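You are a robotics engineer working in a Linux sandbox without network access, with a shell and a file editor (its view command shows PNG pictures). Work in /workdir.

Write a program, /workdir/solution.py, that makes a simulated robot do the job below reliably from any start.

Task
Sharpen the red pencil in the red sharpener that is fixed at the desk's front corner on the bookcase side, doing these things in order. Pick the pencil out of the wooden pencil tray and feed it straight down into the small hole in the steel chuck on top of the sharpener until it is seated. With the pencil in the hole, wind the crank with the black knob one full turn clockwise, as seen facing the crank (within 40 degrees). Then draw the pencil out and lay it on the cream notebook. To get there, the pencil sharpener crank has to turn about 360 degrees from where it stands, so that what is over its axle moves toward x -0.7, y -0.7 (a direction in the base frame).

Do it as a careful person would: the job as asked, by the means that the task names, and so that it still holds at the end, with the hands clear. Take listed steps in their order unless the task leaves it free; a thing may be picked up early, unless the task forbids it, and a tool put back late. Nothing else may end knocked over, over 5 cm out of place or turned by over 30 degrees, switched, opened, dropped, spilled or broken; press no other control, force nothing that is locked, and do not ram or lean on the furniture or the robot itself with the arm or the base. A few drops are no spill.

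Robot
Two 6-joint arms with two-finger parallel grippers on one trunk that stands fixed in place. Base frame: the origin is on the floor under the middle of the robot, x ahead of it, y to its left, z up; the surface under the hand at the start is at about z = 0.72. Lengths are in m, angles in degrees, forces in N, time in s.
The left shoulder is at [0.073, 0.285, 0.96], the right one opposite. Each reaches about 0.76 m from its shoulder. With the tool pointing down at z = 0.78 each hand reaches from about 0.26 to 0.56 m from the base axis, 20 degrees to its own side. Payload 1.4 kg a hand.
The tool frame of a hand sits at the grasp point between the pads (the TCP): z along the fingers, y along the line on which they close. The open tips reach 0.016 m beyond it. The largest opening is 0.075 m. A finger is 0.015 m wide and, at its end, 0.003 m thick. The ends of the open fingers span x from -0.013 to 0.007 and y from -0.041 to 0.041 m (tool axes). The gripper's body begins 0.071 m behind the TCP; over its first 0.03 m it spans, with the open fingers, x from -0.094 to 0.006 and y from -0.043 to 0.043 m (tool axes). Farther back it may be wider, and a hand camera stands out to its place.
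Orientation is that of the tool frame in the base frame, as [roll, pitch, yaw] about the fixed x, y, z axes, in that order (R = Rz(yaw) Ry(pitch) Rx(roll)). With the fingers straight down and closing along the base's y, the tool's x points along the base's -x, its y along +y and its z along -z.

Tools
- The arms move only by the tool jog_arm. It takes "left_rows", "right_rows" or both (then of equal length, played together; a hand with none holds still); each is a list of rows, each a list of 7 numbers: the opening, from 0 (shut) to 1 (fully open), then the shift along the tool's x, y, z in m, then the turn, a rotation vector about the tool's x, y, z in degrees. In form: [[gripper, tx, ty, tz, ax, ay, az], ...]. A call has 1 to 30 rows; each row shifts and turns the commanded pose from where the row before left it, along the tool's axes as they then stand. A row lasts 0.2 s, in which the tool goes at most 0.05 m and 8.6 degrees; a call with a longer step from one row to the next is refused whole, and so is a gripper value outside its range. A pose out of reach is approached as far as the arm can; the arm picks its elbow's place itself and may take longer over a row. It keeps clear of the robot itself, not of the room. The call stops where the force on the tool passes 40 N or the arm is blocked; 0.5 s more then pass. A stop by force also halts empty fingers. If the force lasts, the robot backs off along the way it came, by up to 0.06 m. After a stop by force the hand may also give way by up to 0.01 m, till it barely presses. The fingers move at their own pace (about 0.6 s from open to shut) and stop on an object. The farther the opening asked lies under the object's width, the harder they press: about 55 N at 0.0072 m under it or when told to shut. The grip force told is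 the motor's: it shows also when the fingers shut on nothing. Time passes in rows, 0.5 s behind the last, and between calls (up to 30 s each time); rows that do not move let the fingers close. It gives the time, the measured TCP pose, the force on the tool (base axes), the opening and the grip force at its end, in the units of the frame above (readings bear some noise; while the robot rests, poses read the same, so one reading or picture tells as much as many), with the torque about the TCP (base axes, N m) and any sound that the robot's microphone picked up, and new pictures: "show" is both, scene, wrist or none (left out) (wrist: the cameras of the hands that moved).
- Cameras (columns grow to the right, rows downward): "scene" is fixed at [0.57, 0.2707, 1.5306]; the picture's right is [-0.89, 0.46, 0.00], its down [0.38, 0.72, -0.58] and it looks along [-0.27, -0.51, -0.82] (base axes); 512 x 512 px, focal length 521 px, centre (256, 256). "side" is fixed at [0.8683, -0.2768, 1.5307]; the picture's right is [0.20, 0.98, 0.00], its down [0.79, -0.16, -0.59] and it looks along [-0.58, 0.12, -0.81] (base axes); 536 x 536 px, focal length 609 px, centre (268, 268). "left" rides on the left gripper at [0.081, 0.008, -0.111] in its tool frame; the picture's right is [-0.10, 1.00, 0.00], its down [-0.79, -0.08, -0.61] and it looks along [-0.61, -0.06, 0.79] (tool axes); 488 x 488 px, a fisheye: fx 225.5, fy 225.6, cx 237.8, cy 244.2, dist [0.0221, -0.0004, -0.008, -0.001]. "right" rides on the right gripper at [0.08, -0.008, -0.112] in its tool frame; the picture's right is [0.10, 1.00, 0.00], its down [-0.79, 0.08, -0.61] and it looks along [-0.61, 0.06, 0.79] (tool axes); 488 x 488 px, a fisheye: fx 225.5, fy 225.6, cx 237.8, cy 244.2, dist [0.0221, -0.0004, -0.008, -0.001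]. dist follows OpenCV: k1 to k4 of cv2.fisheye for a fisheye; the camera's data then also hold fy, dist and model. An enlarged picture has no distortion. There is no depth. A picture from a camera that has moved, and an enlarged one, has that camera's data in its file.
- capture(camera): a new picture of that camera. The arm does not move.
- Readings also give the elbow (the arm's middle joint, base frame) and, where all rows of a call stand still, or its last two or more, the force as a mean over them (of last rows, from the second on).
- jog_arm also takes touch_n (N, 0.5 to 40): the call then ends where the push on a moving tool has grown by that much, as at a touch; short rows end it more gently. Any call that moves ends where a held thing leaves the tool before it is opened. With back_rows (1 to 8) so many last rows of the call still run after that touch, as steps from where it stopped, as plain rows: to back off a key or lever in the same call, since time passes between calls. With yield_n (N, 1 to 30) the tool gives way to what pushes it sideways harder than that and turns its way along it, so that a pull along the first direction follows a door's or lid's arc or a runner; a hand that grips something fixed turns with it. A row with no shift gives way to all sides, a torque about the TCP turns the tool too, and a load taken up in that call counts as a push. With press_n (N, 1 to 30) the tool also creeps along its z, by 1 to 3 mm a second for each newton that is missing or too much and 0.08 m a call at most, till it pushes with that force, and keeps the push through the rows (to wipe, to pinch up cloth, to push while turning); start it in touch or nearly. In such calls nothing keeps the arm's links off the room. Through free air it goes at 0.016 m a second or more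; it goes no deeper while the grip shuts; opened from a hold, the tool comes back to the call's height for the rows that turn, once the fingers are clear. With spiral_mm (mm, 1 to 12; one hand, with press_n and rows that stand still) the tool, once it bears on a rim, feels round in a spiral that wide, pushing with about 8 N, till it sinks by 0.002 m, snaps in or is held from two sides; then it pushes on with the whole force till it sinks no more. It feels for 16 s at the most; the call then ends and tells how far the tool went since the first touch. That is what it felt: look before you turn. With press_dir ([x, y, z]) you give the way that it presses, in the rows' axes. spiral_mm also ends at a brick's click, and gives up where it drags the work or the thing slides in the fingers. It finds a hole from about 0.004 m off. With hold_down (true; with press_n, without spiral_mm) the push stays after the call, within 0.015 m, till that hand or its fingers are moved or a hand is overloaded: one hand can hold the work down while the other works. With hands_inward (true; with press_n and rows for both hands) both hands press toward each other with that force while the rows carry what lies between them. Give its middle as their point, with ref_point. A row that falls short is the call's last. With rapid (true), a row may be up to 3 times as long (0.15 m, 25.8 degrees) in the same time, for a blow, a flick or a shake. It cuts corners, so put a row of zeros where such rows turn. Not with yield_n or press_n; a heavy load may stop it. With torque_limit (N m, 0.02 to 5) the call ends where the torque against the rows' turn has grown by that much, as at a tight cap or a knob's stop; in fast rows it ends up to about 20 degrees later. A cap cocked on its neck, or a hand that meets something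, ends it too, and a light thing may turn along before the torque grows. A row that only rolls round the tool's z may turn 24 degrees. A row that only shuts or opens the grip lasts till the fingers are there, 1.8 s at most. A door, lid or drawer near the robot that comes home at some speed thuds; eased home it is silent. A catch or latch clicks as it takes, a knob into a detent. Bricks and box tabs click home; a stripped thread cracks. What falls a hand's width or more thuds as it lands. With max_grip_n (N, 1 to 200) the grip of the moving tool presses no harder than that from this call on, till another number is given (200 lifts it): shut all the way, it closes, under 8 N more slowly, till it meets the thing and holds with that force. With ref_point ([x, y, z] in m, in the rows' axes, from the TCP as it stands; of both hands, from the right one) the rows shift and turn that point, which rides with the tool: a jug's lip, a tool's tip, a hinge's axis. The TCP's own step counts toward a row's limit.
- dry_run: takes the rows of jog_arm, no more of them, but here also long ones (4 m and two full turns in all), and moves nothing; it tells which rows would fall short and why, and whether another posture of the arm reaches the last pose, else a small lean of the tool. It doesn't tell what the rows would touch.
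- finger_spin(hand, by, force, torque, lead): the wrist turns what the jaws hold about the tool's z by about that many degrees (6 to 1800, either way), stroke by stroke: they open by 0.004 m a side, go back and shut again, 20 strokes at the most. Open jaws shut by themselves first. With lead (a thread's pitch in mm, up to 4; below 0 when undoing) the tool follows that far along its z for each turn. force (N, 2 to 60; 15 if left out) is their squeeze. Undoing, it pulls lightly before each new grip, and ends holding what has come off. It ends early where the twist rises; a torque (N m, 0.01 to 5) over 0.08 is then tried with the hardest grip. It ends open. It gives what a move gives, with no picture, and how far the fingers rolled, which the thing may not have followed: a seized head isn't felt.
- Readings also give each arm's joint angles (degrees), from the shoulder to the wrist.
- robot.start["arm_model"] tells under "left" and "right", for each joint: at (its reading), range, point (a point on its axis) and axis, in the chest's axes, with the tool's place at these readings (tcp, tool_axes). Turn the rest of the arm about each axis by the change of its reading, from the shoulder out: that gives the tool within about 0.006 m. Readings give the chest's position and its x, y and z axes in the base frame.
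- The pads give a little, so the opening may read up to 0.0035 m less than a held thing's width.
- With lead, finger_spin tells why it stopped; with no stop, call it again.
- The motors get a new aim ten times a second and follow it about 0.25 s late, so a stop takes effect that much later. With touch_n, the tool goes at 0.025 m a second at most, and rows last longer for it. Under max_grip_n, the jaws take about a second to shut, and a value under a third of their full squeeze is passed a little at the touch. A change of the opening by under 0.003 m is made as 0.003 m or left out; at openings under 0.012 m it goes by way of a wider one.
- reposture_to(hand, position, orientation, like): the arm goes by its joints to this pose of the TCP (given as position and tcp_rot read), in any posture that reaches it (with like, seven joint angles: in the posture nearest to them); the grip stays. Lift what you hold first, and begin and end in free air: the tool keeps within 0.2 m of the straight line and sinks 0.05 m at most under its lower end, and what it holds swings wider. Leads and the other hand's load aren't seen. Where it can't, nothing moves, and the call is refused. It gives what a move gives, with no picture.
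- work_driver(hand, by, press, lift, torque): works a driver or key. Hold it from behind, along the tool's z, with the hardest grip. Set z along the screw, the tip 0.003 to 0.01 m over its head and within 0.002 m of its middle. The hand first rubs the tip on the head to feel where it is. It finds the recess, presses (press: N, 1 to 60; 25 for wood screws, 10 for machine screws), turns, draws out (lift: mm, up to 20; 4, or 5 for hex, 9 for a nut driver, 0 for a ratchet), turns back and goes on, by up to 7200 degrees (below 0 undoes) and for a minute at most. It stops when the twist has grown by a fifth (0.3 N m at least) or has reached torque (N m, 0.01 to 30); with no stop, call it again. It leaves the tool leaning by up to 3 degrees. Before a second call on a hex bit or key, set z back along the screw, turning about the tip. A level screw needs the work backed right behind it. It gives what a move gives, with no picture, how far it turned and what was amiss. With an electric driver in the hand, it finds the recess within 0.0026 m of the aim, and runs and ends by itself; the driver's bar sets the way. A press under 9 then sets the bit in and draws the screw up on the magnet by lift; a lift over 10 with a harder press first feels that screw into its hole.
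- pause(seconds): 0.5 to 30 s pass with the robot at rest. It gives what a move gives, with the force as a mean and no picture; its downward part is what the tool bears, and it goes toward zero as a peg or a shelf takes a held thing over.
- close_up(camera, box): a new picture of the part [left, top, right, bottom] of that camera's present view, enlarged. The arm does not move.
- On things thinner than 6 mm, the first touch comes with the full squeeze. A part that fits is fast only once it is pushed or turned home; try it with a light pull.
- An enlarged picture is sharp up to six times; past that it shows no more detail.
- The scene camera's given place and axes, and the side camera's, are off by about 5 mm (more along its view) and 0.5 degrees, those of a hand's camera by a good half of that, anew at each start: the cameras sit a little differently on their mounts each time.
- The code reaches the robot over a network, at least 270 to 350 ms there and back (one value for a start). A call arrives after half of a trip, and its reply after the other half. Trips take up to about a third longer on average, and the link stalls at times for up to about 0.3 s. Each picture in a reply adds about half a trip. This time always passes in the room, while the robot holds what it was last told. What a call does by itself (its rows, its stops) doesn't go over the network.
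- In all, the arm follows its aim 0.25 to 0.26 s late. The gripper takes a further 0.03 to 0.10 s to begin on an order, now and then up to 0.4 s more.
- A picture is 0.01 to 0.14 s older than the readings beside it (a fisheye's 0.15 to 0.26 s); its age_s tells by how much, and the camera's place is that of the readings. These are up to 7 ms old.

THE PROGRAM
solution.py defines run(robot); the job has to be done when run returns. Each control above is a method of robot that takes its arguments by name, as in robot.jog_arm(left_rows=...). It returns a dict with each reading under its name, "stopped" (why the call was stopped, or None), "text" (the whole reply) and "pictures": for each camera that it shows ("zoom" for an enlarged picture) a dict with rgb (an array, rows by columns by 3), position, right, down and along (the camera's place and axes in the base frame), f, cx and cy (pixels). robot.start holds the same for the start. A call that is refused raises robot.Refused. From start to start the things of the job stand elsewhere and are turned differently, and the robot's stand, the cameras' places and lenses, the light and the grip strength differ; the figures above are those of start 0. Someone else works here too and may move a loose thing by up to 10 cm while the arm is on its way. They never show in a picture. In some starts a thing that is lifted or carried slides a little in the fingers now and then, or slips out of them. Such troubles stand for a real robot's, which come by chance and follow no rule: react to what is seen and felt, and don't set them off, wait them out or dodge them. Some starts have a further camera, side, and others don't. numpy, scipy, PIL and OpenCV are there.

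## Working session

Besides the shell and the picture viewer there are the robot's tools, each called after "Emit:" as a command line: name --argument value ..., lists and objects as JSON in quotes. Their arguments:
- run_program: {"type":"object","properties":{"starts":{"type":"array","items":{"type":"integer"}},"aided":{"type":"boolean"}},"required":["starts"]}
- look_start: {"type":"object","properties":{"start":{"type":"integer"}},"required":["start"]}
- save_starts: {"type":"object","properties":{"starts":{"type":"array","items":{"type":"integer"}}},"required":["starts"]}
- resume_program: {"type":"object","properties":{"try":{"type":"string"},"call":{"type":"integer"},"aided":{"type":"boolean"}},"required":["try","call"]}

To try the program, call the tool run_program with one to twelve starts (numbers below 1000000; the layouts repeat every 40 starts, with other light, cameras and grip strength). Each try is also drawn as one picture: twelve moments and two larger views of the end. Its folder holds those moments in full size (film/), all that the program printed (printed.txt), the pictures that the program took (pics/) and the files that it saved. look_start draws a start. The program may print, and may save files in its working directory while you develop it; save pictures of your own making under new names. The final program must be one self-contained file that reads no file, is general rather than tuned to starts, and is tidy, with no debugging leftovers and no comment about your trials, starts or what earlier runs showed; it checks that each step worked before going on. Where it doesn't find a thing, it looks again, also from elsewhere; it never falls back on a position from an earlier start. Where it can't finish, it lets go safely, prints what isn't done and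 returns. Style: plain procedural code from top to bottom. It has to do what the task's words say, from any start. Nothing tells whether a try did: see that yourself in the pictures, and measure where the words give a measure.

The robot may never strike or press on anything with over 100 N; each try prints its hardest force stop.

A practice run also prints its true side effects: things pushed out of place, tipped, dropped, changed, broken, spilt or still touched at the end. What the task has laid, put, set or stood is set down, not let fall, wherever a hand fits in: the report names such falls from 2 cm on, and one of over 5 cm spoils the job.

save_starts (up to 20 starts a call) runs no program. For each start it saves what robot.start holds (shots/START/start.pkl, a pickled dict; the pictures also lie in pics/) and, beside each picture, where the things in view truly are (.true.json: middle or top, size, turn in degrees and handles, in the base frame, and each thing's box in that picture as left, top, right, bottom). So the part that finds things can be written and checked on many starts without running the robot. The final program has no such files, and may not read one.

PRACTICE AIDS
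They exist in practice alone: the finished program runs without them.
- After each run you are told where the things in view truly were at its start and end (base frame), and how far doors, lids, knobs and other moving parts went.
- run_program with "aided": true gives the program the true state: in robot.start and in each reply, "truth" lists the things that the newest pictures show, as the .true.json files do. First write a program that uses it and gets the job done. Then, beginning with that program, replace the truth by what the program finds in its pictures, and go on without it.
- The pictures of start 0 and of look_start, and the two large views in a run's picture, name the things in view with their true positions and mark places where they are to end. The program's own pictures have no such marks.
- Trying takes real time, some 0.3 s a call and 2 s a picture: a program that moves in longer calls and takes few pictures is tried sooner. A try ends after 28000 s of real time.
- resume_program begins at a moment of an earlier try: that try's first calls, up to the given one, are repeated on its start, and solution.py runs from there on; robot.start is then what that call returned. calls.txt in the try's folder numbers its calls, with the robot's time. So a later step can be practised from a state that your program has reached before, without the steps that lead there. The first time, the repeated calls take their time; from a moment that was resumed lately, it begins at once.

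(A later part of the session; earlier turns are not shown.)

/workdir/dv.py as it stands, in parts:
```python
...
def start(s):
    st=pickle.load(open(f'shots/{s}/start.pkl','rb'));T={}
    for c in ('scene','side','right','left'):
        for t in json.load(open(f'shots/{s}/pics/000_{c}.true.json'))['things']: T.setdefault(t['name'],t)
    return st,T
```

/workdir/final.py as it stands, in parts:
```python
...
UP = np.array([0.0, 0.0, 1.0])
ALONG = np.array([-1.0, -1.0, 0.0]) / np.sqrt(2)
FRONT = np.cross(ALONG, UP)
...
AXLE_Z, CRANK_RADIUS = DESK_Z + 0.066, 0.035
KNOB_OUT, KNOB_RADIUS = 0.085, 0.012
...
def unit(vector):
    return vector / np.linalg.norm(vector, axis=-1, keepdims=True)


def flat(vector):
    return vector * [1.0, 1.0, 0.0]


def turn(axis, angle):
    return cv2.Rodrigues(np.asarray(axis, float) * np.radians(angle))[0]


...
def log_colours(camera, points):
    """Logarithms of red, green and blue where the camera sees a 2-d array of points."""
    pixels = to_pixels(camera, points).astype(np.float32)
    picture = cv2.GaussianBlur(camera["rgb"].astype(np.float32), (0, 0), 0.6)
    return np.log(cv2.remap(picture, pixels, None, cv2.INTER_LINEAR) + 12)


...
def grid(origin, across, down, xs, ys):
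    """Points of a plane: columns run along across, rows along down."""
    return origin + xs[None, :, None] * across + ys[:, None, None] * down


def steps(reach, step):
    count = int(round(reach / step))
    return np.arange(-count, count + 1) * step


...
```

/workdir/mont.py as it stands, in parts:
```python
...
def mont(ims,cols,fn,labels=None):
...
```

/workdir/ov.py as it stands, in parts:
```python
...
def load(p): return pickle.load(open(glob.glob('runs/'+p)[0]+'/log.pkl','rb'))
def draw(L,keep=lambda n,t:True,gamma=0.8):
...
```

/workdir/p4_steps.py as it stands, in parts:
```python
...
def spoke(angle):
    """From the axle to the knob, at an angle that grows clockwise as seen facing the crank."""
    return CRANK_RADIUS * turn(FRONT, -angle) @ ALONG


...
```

```bash
cd /workdir && for s in 0 1 2; do echo == $s; grep -v "joints allow" runs/009_start$s/printed.txt | grep -n -E "find_hole left|spot_knob|find_knob|grip left|press|Trouble|aim_pencil|take_pencil|mount_err|look left" | cut -c1-230 | head -34; done
```

```text
== 0
2:   0.0  mount_error [-0.0023,0.,-0.0065]
3:   0.0  mount_error [-0.005,0.0032,0.006]
26:  22.9    press right (3 3) {} tcp [0.5434,-0.4086,0.7397] tip [0.5441,-0.4081,0.723] F [-3.9, 0.9, 4.6] held 
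28:  24.4    take_pencil None held ([0.5096,-0.4426,0.726] [-0.7057,-0.7085,0.]) in tool ([0.0501,-0.0011,-0.0043] [0.9374,-0.0055,-0.3481]) | centre=[0.562, -0.39, 0.728] yaw=135.0 tilt=90 foot_top_z=[0.724, 0.731]
35:  35.8    look left E [2.3 4.9 1.6]
39:  38.7    look left E [2.8 4.7 1.8]
43:  43.1    grip left 0 0.0046 54.5 [-3.7, 2.7, 1.5]
44:  43.1    take_pencil None held ([0.3772,-0.1897,0.9088] [-0.707,-0.7067,-0.0249]) in tool ([0.1036,-0.0002,0.058] [0.8677,0.0023,0.497]) | centre=[0.436, -0.12, 0.902] yaw=120.0 tilt=89 foot_top_z=[0.897, 0.907]
53:  53.5    look left E [2.4 4.  1.7]
59:  53.5    find_hole left [0.5243,-0.064,0.842] score 1.25 | top=[0.516, -0.035, 0.802] yaw=-135.0
61:  53.5    aim_pencil 0.01739 held ([0.5205,-0.047,0.8517] [-0.0022,-0.0014,-1.]) in tool ([0.1187,-0.0023,0.0741] [0.8731,-0.006,0.4875]) | centre=[0.512, -0.021, 0.93] yaw=24.0 tilt=0 foot_top_z=[0.851, 1.008]
63:  61.7    look left E [2.5 3.9 2. ]
69:  61.7    find_hole left [0.5226,-0.061,0.842] score 1.29 | top=[0.516, -0.035, 0.802] yaw=-135.0
71:  61.7    aim_pencil 0.001432 held ([0.5226,-0.0624,0.8601] [-0.0013,-0.0063,-1.]) in tool ([0.119,-0.0023,0.0709] [0.8718,-0.01,0.4898]) | centre=[0.516, -0.037, 0.936] yaw=25.0 tilt=0 foot_top_z=[0.857, 1.014]
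73:  73.9    look left E [2.5 3.9 1.7]
79:  73.9    find_hole left [0.5222,-0.0601,0.842] score 1.29 | top=[0.516, -0.035, 0.802] yaw=-135.0
81:  73.9    aim_pencil 0.0007992 held ([0.5222,-0.0593,0.8555] [-0.0006,0.0101,-0.9999]) in tool ([0.1178,-0.0013,0.07] [0.8729,-0.0036,0.488]) | centre=[0.516, -0.036, 0.932] yaw=26.0 tilt=1 foot_top_z=[0.853, 1.01]
87:  96.3    press left (5 4) {} tcp [0.5219,-0.0571,0.9406] tip [0.5302,-0.0653,0.9286] F [-1.0, 0.4, 6.8] held ([0.5252,-0.0614,0.8037] [0.0097,-0.0087,-0.9999])
88:  97.5    grip left 0.5 0.0373 0.1 [0.4, -1.1, 1.6]
98: 103.9    look left E [2.  3.7 2. ]
99: 103.9    find_knob left [0.4359,-0.0262,0.799] score 1.00 | centre=[0.449, -0.004, 0.786] now=0.0 handles=[[0.433, -0.002, 0.786]]
100: 103.9    spot_knob (-19.36 [0.4359,-0.0262,0.799])
103:Trouble with winding the crank: stopped in row 1 (left hand): the force on the tool passed its limit at 40 N (the readings are from after the stop); the commanded pose is now the measured one.
105: 114.2    grip left 0.8806666666666667 0.066 0.1 [-0.7, 0.7, 1.2]
109: 119.3    look left E [2.1 3.9 2.2]
110: 119.3    find_knob left [0.4345,-0.0276,0.8] score 1.00 | centre=[0.449, -0.004, 0.786] now=0.0 handles=[[0.433, -0.002, 0.786]]
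111: 119.3    spot_knob (-19.75 [0.4345,-0.0276,0.8])
115: 138.2      grip left 0 0.0307 9.8 [2.3, -0.6, 3.0]
116: 139.5      grip left 0.8 0.0601 2.0 [1.5, -1.2, 2.9]
119: 146.4    look left E [2.1 4.  2.2]
120: 146.4    find_knob left [0.4374,-0.0248,0.784] score 1.00 | centre=[0.451, -0.002, 0.775] now=24.8 handles=[[0.436, 0.0, 0.771]]
121: 146.4    spot_knob (3.27 [0.4374,-0.0248,0.784])
124:Trouble with winding the crank: stopped in row 1 (left hand): the force on the tool passed its limit at 44 N (the readings are from after the stop); the commanded pose is now the measured one.
126: 157.8    grip left 0.8806666666666667 0.0657 0.0 [-2.8, 2.5, 0.8]
== 1
2:   0.0  mount_error [0.0018,0.0018,0.003]
3:   0.0  mount_error [-0.0002,-0.0045,-0.001]
26:  17.5    press right (3 3) {} tcp [0.5161,-0.3251,0.7395] tip [0.5168,-0.3245,0.7228] F [-4.7, 0.2, 5.4] held 
28:  18.8    take_pencil None held ([0.4837,-0.358,0.7258] [-0.7026,-0.7116,0.]) in tool ([0.0489,-0.0003,-0.0031] [0.9369,-0.0031,-0.3495]) | centre=[0.536, -0.305, 0.727] yaw=139.0 tilt=90 foot_top_z=[0.724, 0.731]
35:  29.8    look left E [ 0.2 -2.4  1.1]
39:  32.8    look left E [-0.  -2.4  1.5]
43:  36.2    grip left 0 0.0067 58.4 [-3.7, 1.8, 1.9]
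44:  36.2    take_pencil None held ([0.3855,-0.1747,0.8962] [-0.705,-0.709,-0.0173]) in tool ([0.1034,0.0006,0.058] [0.8681,-0.0039,0.4965]) | centre=[0.439, -0.123, 0.902] yaw=103.0 tilt=88 foot_top_z=[0.896, 0.908]
53:  48.2    look left E [-0.9 -2.3  1.1]
59:  48.2    find_hole left [0.4828,0.0099,0.842] score 1.07 | top=[0.481, 0.0, 0.802] yaw=-135.0
61:  48.2    aim_pencil 0.004865 held ([0.4792,0.0065,0.8847] [0.0164,0.0041,-0.9999]) in tool ([0.0981,0.0041,0.0465] [0.8743,0.0132,0.4851]) | centre=[0.475, -0.004, 0.965] yaw=48.0 tilt=1 foot_top_z=[0.886, 1.043]
63:  52.2    look left E [-0.8 -2.5  1. ]
69:  52.2    find_hole left [0.4834,0.0135,0.842] score 1.11 | top=[0.481, 0.0, 0.802] yaw=-135.0
71:  52.2    aim_pencil 0.00252 held ([0.4821,0.0113,0.8604] [-0.0033,-0.0017,-1.]) in tool ([0.098,0.0037,0.0451] [0.8737,0.0071,0.4864]) | centre=[0.479, -0.002, 0.94] yaw=48.0 tilt=0 foot_top_z=[0.861, 1.019]
73:  55.0    look left E [-0.7 -2.2  0.8]
79:  55.0    find_hole left [0.4823,0.0141,0.842] score 1.07 | top=[0.481, 0.0, 0.802] yaw=-135.0
81:  55.0    aim_pencil 0.0007462 held ([0.483,0.0137,0.8569] [0.0009,-0.0082,-1.]) in tool ([0.0979,0.0041,0.0446] [0.8699,0.0077,0.4931]) | centre=[0.481, 0.0, 0.936] yaw=48.0 tilt=0 foot_top_z=[0.858, 1.015]
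87:  67.1    press left (5 4) {} tcp [0.4886,0.0033,0.9074] tip [0.4968,-0.005,0.8954] F [-3.4, 2.0, 8.3] held ([0.4858,0.0112,0.8001] [0.0153,-0.0106,-0.9998])
88:  68.3    grip left 0.5 0.0379 0.1 [0.7, 0.7, 4.0]
98:  74.9    look left E [-0.5 -2.8  1.3]
99:  74.9    find_knob left [0.4498,0.1018,0.781] score 0.99 | centre=[0.414, 0.031, 0.786] now=0.0 handles=[[0.398, 0.033, 0.786]]
100:  74.9    spot_knob (172.7 [0.4498,0.1018,0.781])
104:  86.8      grip left 0 0.0 0.2 [-1.9, 1.0, 0.2]
105:  88.3      grip left 0.8 0.0596 0.0 [-1.7, -0.5, 0.3]
108:  93.8    look left E [-0.7 -2.8  1.4]
109:  93.8    find_knob left [0.3954,0.0473,0.778] score 0.99 | centre=[0.414, 0.031, 0.786] now=0.0 handles=[[0.398, 0.033, 0.786]]
110:  93.8    spot_knob (11.89 [0.3954,0.0473,0.778])
114: 104.0      grip left 0 0.0265 8.5 [0.3, 0.9, 2.3]
115: 112.2      grip left 0.8 0.0598 0.0 [0.2, 0.9, -0.2]
118: 117.3    look left E [-0.5 -2.9  1.2]
119: 117.3    find_knob left [0.4434,0.0954,0.778] score 0.99 | centre=[0.449, 0.067, 0.785] now=178.0 handles=[[0.448, 0.083, 0.785]]
120: 117.3    spot_knob (165.1 [0.4434,0.0954,0.778])
139: 133.8    take_pencil None held ([0.4873,0.0033,0.8024] [0.0927,0.0543,-0.9942]) in tool ([0.0987,-0.0021,0.0228] [0.9811,-0.0252,0.1917]) | centre=[0.476, -0.002, 0.882] yaw=78.0 tilt=5 foot_top_z=[0.804, 0.961]
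150: 152.4    press right (2 4) {} tcp [0.4688,-0.1741,0.7486] tip [0.4653,-0.1812,0.7338] F [-3.3, -0.9, 5.1] held ([0.4246,-0.2652,0.7451] [-0.433,-0.9014,-0.0008])
== 2
2:   0.0  mount_error [-0.0028,0.003,-0.0035]
3:   0.0  mount_error [0.0005,-0.0032,-0.003]
26:  25.9    press right (3 3) {} tcp [0.5762,-0.2744,0.745] tip [0.5772,-0.2739,0.7283] F [-0.9, -1.0, 5.4] held 
28:  27.1    take_pencil None held ([0.5408,-0.3102,0.7313] [-0.7079,-0.7063,0.]) in tool ([0.0532,-0.0004,-0.0062] [0.9307,0.0038,-0.3658]) | centre=[0.587, -0.259, 0.728] yaw=135.0 tilt=90 foot_top_z=[0.724, 0.731]
35:  38.3    look left E [1.3 2.9 0.4]
39:  41.4    look left E [1.7 2.6 0.4]
43:  46.3    grip left 0 0.0066 58.6 [0.0, -0.1, 1.0]
44:  46.3    take_pencil None held ([0.37,-0.193,0.9025] [-0.7059,-0.7083,-0.0068]) in tool ([0.1025,0.0016,0.058] [0.867,0.0048,0.4983]) | centre=[0.433, -0.132, 0.896] yaw=147.0 tilt=91 foot_top_z=[0.89, 0.901]
53:  57.3    look left E [0.9 2.7 0.4]
59:  57.3    find_hole left [0.5235,0.0207,0.842] score 1.26 | top=[0.516, 0.035, 0.802] yaw=-135.0
61:  57.3    aim_pencil 0.02521 held ([0.5268,0.0457,0.8624] [-0.0066,-0.0141,-0.9999]) in tool ([0.104,0.0006,0.0719] [0.8661,-0.0024,0.4999]) | centre=[0.52, 0.059, 0.938] yaw=26.0 tilt=1 foot_top_z=[0.86, 1.017]
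63:  61.4    look left E [0.8 2.2 0.2]
69:  61.4    find_hole left [0.5226,0.0203,0.842] score 1.29 | top=[0.516, 0.035, 0.802] yaw=-135.0
71:  61.4    aim_pencil 0.003053 held ([0.5257,0.0203,0.8605] [0.0045,0.0091,-0.9999]) in tool ([0.1039,0.0014,0.0713] [0.873,0.0001,0.4878]) | centre=[0.519, 0.034, 0.937] yaw=25.0 tilt=1 foot_top_z=[0.858, 1.015]
73:  70.7    look left E [0.9 2.3 0.2]
79:  70.7    find_hole left [0.5239,0.0195,0.842] score 1.25 | top=[0.516, 0.035, 0.802] yaw=-135.0
81:  70.7    aim_pencil 0.001689 held ([0.5224,0.0188,0.8551] [-0.0017,-0.0046,-1.]) in tool ([0.104,0.0008,0.0733] [0.8705,-0.0033,0.4921]) | centre=[0.515, 0.034, 0.932] yaw=26.0 tilt=0 foot_top_z=[0.853, 1.01]
83:  80.1    look left E [1.  2.4 0.3]
89:  80.1    find_hole left [0.5224,0.0201,0.842] score 1.25 | top=[0.516, 0.035, 0.802] yaw=-135.0
91:  80.1    aim_pencil 0.001013 held ([0.5233,0.0206,0.8541] [0.0022,0.003,-1.]) in tool ([0.1044,0.0006,0.072] [0.8691,-0.0019,0.4946]) | centre=[0.517, 0.035, 0.931] yaw=27.0 tilt=1 foot_top_z=[0.852, 1.009]
93:  83.1    look left E [1.  2.4 0.3]
99:  83.1    find_hole left [0.5226,0.0203,0.842] score 1.26 | top=[0.516, 0.035, 0.802] yaw=-135.0
101:  83.1    aim_pencil 0.0005644 held ([0.5232,0.0205,0.8539] [0.0006,0.0019,-1.]) in tool ([0.1044,0.0008,0.0721] [0.8694,-0.0016,0.4942]) | centre=[0.517, 0.034, 0.931] yaw=27.0 tilt=0 foot_top_z=[0.852, 1.009]
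107:  96.4    press left (5 4) {} tcp [0.5161,0.0261,0.9292] tip [0.5244,0.0179,0.9172] F [-2.3, 1.2, 5.8] held ([0.5268,0.0175,0.803] [0.0171,-0.0113,-0.9998])
108:  98.1    grip left 0.5 0.0377 0.0 [0.2, -0.8, -0.5]
118: 106.5    look left E [0.5 2.4 0.4]
119: 106.5    find_knob left [0.4378,0.0557,0.79] score 0.97 | centre=[0.449, 0.067, 0.786] now=0.0 handles=[[0.433, 0.068, 0.786]]
120: 106.5    spot_knob (-6.52 [0.4378,0.0557,0.79])
124: 118.0      grip left 0 0.0325 10.8 [-0.6, 0.4, 0.6]
125: 119.3      grip left 0.8 0.0595 0.0 [-0.1, 0.6, 0.2]
128: 124.9    look left E [0.4 2.6 0.6]
129: 124.9    find_knob left [0.4364,0.0543,0.79] score 0.97 | centre=[0.449, 0.067, 0.785] now=1.4 handles=[[0.433, 0.069, 0.785]]
130: 124.9    spot_knob (-6.17 [0.4364,0.0543,0.79])
134: 137.9      grip left 0 0.0322 11.2 [-1.8, 0.8, 0.8]
```

```bash
cd /workdir && python3 - <<'E'
import ov,mont
v=[]
for s in (0,1,2):
    L=ov.load(f'009_start{s}')
    w=ov.draw(L,lambda n,t:n=='find_knob')[:3]
    lk=[x for x in L if x[0]=='find_knob'][0][1]
    w=ov.draw(L,lambda n,t:n=='look' and t==lk)[-1:]+w
    while len(w)<4: w.append(w[-1])
    v+=w
mont.mont([a for a,b in v],4,'v/a.png',[b for a,b in v])
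E
```

```text
(no output)
```

View /workdir/v/a.png

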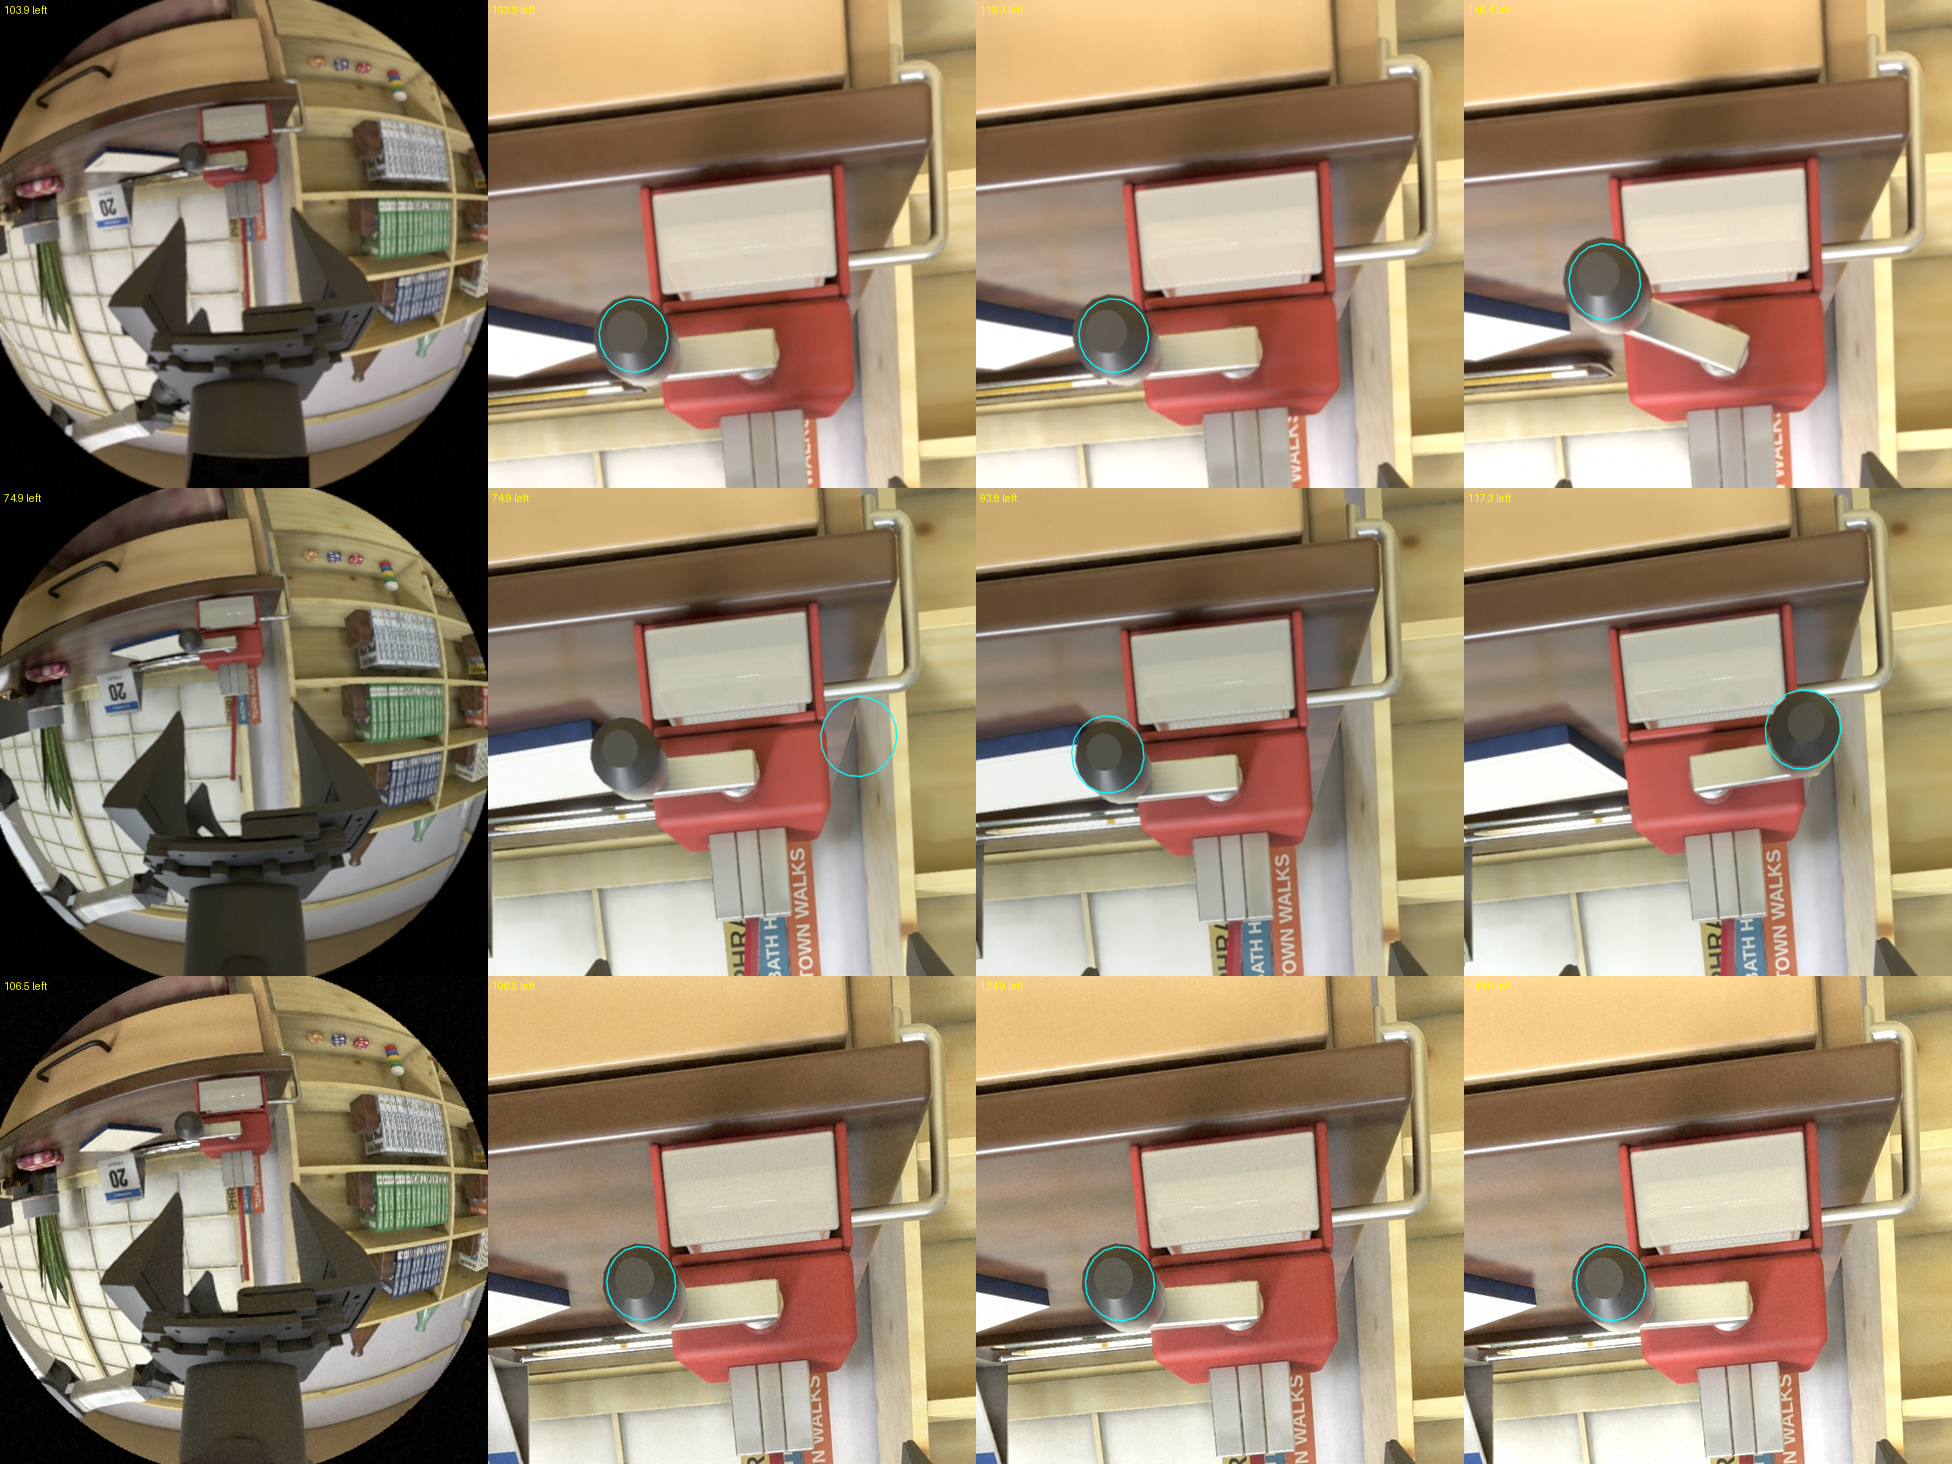

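```bash
cd /workdir && cat > t10.py <<'E'
import ov,sys,numpy as np,final as F,pickle
from scipy.spatial.transform import Rotation as Ro
np.set_printoptions(precision=1,suppress=True,linewidth=170)
st=pickle.load(open('shots/0/start.pkl','rb'));m=st['arm_model']['left']
print('joint points from tcp (tool axes):');print((np.array(m['point'])-m['tcp'])@np.array(m['tool_axes']).T*1000)
rows=[]
for p in sys.argv[1:]:
  L=ov.load(p);last={}
  for name,t,a,r,T in L:
    cam=a[0]
    if name=='look': last[cam['name']]=cam
    if r is None or cam.get('name') not in('left','right'): continue
    if name=='find_hole': X=np.array(T['sharpener hole']['top'])+[0,0,.04];Y=r
    elif name=='find_book': X=np.array(T['stamp book']['centre'])+[0,0,.006];Y=r[0]
    elif name=='find_knob':
        X=F.flat(np.array(T['sharpener hole']['top']))+F.UP*F.AXLE_Z+F.KNOB_OUT*F.FRONT+F.spoke(T['pencil sharpener crank']['now']);Y=r
        if np.linalg.norm(X-Y)>.04 or t>150 and '009' in p: continue
    elif name=='trace_shaft' and T['pencil'].get('tilt')==90 and T['pencil']['centre'][2]<.73 and t<30:
        X=np.array(T['pencil']['centre'])+F.ALONG*(.0785-.0125);Y=r[0]
    else: continue
    c0=last[cam['name']];A0=np.column_stack([c0[k] for k in('right','down','along')]);E=c0['axes']@A0.T
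    s=1 if cam['name']=='left' else -1
    ct=np.array([[-.1*s,1,0],[-.79,-.08*s,-.61],[-.61,-.06*s,.79]]).T;tool=c0['axes']@np.linalg.inv(ct)
    ray=F.unit(Y-cam['position']);P=np.eye(3)-np.outer(ray,ray);w=Ro.from_matrix(E).as_rotvec()
    rows.append((p,t,cam['name'],name,P@(X-cam['position']),P@np.cross(w,tool[:,2]),P,np.degrees(w),tool))
y=np.concatenate([r[4] for r in rows]);x=np.concatenate([r[5] for r in rows]);Lh=x@y/(x@x)
print('L',Lh,'rms',np.sqrt(3*np.mean(y**2))*1000,'->',np.sqrt(3*np.mean((y-Lh*x)**2))*1000)
seen=set()
for r in rows:
    k=(r[0],r[2],r[3],round(r[1]/25))
    if k in seen: continue
    seen.add(k);print(r[0][-6:],r[1],r[2],r[3],'E',r[7],'res',r[4]*1000,'->',(r[4]-Lh*r[5])*1000)
E
python3 t10.py 008_start6 009_start0 009_start1 009_start2; python3 - <<'E'
import json
for t in json.load(open('/workdir/shots/0/pics/000_side.true.json'))['things']:
    if 'sharp' in t['name'] or 'shav' in t['name']: print(t)
E
```

```text
joint points from tcp (tool axes):
[[ 215.7  286.6   70.7]
 [ 201.9  271.5   30.1]
 [ 201.9  271.5   30.1]
 [ 123.4  185.6 -206.9]
 [ -44.1    0.1 -240.4]
 [ -70.4  -29.3 -166.3]
 [ -43.9    0.  -131.1]]
L 0.15551580223309402 rms 9.760965380164253 -> 7.1151039850228806
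start6 7.2 right trace_shaft E [-1.7  1.6  1.6] res [5.5 3.9 1.2] -> [10.   7.8  2.3]
start6 18.1 right trace_shaft E [-1.9  1.5  1.6] res [10.   1.2  3.3] -> [14.7  4.7  6.3]
start6 62.0 right find_hole E [-3.   0.1  0.6] res [ 2.1 -6.8 -6.4] -> [ 2.8 -2.1 -0.8]
start6 64.1 left find_hole E [ 0.1 -1.1 -0.6] res [-3.4 -3.6  0.7] -> [-4.2 -2.5 -0.6]
start6 100.7 right find_hole E [-3.  -0.   0.7] res [ 1.6 -6.9 -6.5] -> [ 2.2 -2.3 -1.2]
start6 104.1 left find_hole E [ 0.1 -1.1 -0.5] res [-3.  -3.5  0.8] -> [-4.1 -2.7 -0.5]
start6 119.1 left find_hole E [ 0.1 -1.1 -0.4] res [-2.6 -2.4  0.1] -> [-3.6 -1.6 -1.4]
start6 138.4 left find_knob E [ 0.  -1.5 -0.3] res [-2.4 -2.6  2.9] -> [-3.7 -2.5  0.4]
start6 185.9 left find_knob E [ 0.1 -1.4 -0.4] res [-3.6 -3.5  3.7] -> [-4.6 -3.5  1.5]
start6 188.1 right find_hole E [-2.9  0.1  0.8] res [ 1.3 -6.5 -6.3] -> [ 2.3 -2.  -0.9]
start6 208.2 right find_book E [-2.   0.8  2.1] res [-0.4  0.2 -0. ] -> [1.7 5.5 1.1]
start6 222.9 right find_book E [-2.1  0.9  2.2] res [-1.3 -3.7 -0.8] -> [1.  1.8 0.5]
start0 7.5 right trace_shaft E [-0.6 -2.1  1.1] res [-2.6 -4.4 -1.5] -> [-7.9 -3.1 -2.1]
start0 17.9 right trace_shaft E [-0.7 -1.5  1.2] res [-1.4 -1.9 -1.6] -> [-4.3 -0.8 -2.3]
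start0 51.5 right find_hole E [-0.2 -2.4  0.9] res [-1.5  2.4  1.7] -> [-4.7  2.3 -0.4]
start0 53.5 left find_hole E [2.4 4.  1.7] res [  1.7  16.1 -13.8] -> [ 5.2  8.7 -4.4]
start0 73.9 right find_hole E [-0.2 -2.4  0.9] res [-1.4  2.2  1.5] -> [-4.6  2.  -0.6]
start0 73.9 left find_hole E [2.5 3.9 1.7] res [  1.6  16.2 -11.5] -> [ 5.3  8.4 -2.9]
start0 100.8 right find_hole E [-0.3 -2.3  0.9] res [-0.6  1.9  1.7] -> [-3.9  2.  -0.1]
start0 103.9 left find_knob E [2.  3.7 2. ] res [  6.1   9.4 -18.2] -> [ 6.   6.1 -7.7]
start0 119.3 left find_knob E [2.1 3.9 2.2] res [  7.6  10.1 -19.1] -> [ 7.3  6.8 -8. ]
start0 146.4 left find_knob E [2.1 4.  2.2] res [  6.7  11.1 -18.6] -> [ 6.8  7.2 -7.6]
start1 6.8 right trace_shaft E [-1.5 -1.1  2.5] res [-1.9 -1.  -0.5] -> [-4.2  2.1 -0.4]
start1 44.9 right find_hole E [-1.5 -2.4  1.2] res [ 0.2 -0.2 -0.1] -> [-2.9  1.5 -0. ]
start1 48.2 left find_hole E [-0.9 -2.3  1.1] res [-3.7 -7.8  2.9] -> [-9.6 -7.6 -1.1]
start1 71.7 right find_hole E [-1.7 -2.5  1.5] res [-1.2  1.1  0.5] -> [-3.9  2.9  1. ]
start1 93.8 left find_knob E [-0.7 -2.8  1.4] res [-3.1 -5.5 10.3] -> [-9.1 -7.   4.4]
start1 117.3 left find_knob E [-0.5 -2.9  1.2] res [-2.3 -6.9  8.6] -> [-6.9 -9.4  2.3]
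start1 119.5 right find_hole E [-1.5 -2.4  1.6] res [-0.8  0.7  0.3] -> [-3.3  2.2  0.6]
start1 143.5 right find_book E [-0.6 -1.4  2.7] res [-0.2  1.8  0.2] -> [-3.7  3.6  0.1]
start2 7.7 right trace_shaft E [-1.   3.  -0.3] res [-5.4 -3.4 -3. ] -> [ 1.9 -0.8  0.4]
start2 20.9 right trace_shaft E [-1.2  3.3 -0.1] res [-6.1 -3.6 -4.7] -> [ 1.5 -1.5 -0.2]
start2 55.1 right find_hole E [-2.7  2.3 -0.6] res [ 0.6 -8.3 -9.3] -> [ 3.8 -3.5 -1.9]
start2 57.3 left find_hole E [0.9 2.7 0.4] res [-2.1  6.3 -7.8] -> [ 1.4  3.7 -2.8]
start2 70.7 right find_hole E [-2.7  2.3 -0.6] res [ 0.2 -8.3 -9.4] -> [ 3.5 -3.5 -2. ]
start2 70.7 left find_hole E [0.9 2.3 0.2] res [-1.5  8.2 -8.3] -> [ 1.8  5.9 -3.8]
start2 103.0 right find_hole E [-2.8  2.3 -0.5] res [ 0.1 -8.4 -9.6] -> [ 3.4 -3.6 -2.1]
start2 106.5 left find_knob E [0.5 2.4 0.4] res [ 0.4  3.1 -8. ] -> [ 2.4  2.5 -2.9]
start2 124.9 left find_knob E [0.4 2.6 0.6] res [ 1.9  4.2 -8.9] -> [ 3.8  3.5 -3.6]
start2 144.8 left find_knob E [0.3 2.4 0.8] res [ 1.3  3.8 -9. ] -> [ 2.6  3.  -4.2]
{'name': 'sharpener hole', 'top': [0.516, -0.035, 0.802], 'size': [0.024, 0.024], 'yaw': -135.0}
{'name': 'pencil sharpener crank', 'centre': [0.449, -0.004, 0.786], 'handles': [[0.433, -0.002, 0.786]], 'moves': 'turns', 'axis': [0.71, -0.71, 0.0], 'pivot': [0.488, -0.007, 0.786], 'now': 0.0, 'shut_open': [0.0, 360.0], 'box': [374, 294, 408, 332]}
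{'name': 'shavings drawer', 'centre': [0.504, -0.024, 0.74], 'handles': [[0.485, -0.005, 0.757]], 'moves': 'slides', 'axis': [-0.71, 0.71, 0.0], 'now': 0.0, 'shut_open': [0.0, 0.051]}
```

```bash
cd /workdir && cat > t11.py <<'E'
import ov,sys,numpy as np,mont
from final import *
np.set_printoptions(precision=3,suppress=True,linewidth=170)
def knob2(camera, axle):
    offsets = steps(CRANK_RADIUS + 0.016, 0.001)
    places = grid(axle, ALONG, UP, offsets, offsets).reshape(-1, 3)
    places = places[np.abs(np.linalg.norm(places - axle, axis=1) - CRANK_RADIUS) < 0.016]
    spokes = np.array([turn(FRONT, angle) @ UP for angle in range(0, 360, 10)])
    rings = np.array([log_colours(camera, places[:, None] + share * KNOB_RADIUS * spokes) for share in (0.3, 0.6, 0.85, 1.2)])
    pale = 2 * rings.max(axis=3) - rings.min(axis=3)
    disc = pale[:3].mean(axis=(0, 2))
    scores = np.tanh((pale[3] - pale[2]) / 0.4).mean(axis=1) - (disc - disc.min())
    b=places[scores.argmax()];far=np.linalg.norm(places-b,axis=1)>.015
    return b,scores.max(),scores[far].max(),disc.min(),np.median(disc)
for p in sys.argv[1:]:
  n=0
  for name,t,a,r,T in ov.load(p):
    if name!='find_knob': continue
    n+=1
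    if n>3 and n%6: continue
    b,*s=knob2(*a);print(p,t,T.get('pencil sharpener crank',{}).get('now'),np.array(s),None if r is None else ((b-r)*1000).round())
E
python3 t11.py 008_start6 009_start0 009_start1 009_start2
```

```text
008_start6 138.4 0.0 [ 0.837 -0.027  4.502  5.317] [ 1.  1. -1.]
008_start6 162.2 190.7 [ 0.946 -0.05   4.364  5.373] [0. 0. 0.]
008_start6 185.9 350.6 [ 0.861 -0.068  4.38   5.232] [-1. -1.  1.]
009_start0 103.9 0.0 [ 0.747 -0.162  4.579  5.507] [0. 0. 0.]
009_start0 119.3 0.0 [ 0.718 -0.116  4.606  5.525] [-1. -1.  0.]
009_start0 146.4 24.8 [0.881 0.023 4.674 5.551] [0. 0. 0.]
009_start0 194.2 24.8 [0.876 0.003 4.574 5.449] [0. 0. 0.]
009_start1 74.9 0.0 [0.733 0.049 4.471 5.336] [-53. -53.  -3.]
009_start1 93.8 0.0 [0.801 0.238 4.43  5.29 ] [0. 0. 0.]
009_start1 117.3 178.0 [ 0.91  -0.046  4.358  5.338] [0. 0. 0.]
009_start2 106.5 0.0 [ 0.845 -0.052  4.56   5.447] [1. 1. 0.]
009_start2 124.9 1.4 [ 0.82  -0.037  4.593  5.474] [ 0.  0. -1.]
009_start2 144.8 1.8 [ 0.824 -0.093  4.662  5.544] [1. 1. 0.]
009_start2 198.9 3.2 [ 0.803 -0.113  4.606  5.493] [1. 1. 0.]
009_start2 308.7 19.4 [ 0.911 -0.129  4.639  5.494] [1. 1. 0.]
009_start2 418.8 25.4 [0.869 0.097 4.59  5.41 ] [0. 0. 0.]
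009_start2 525.0 26.8 [0.893 0.043 4.667 5.505] [1. 1. 0.]
009_start2 636.0 29.8 [0.896 0.013 4.636 5.472] [1. 1. 0.]
```

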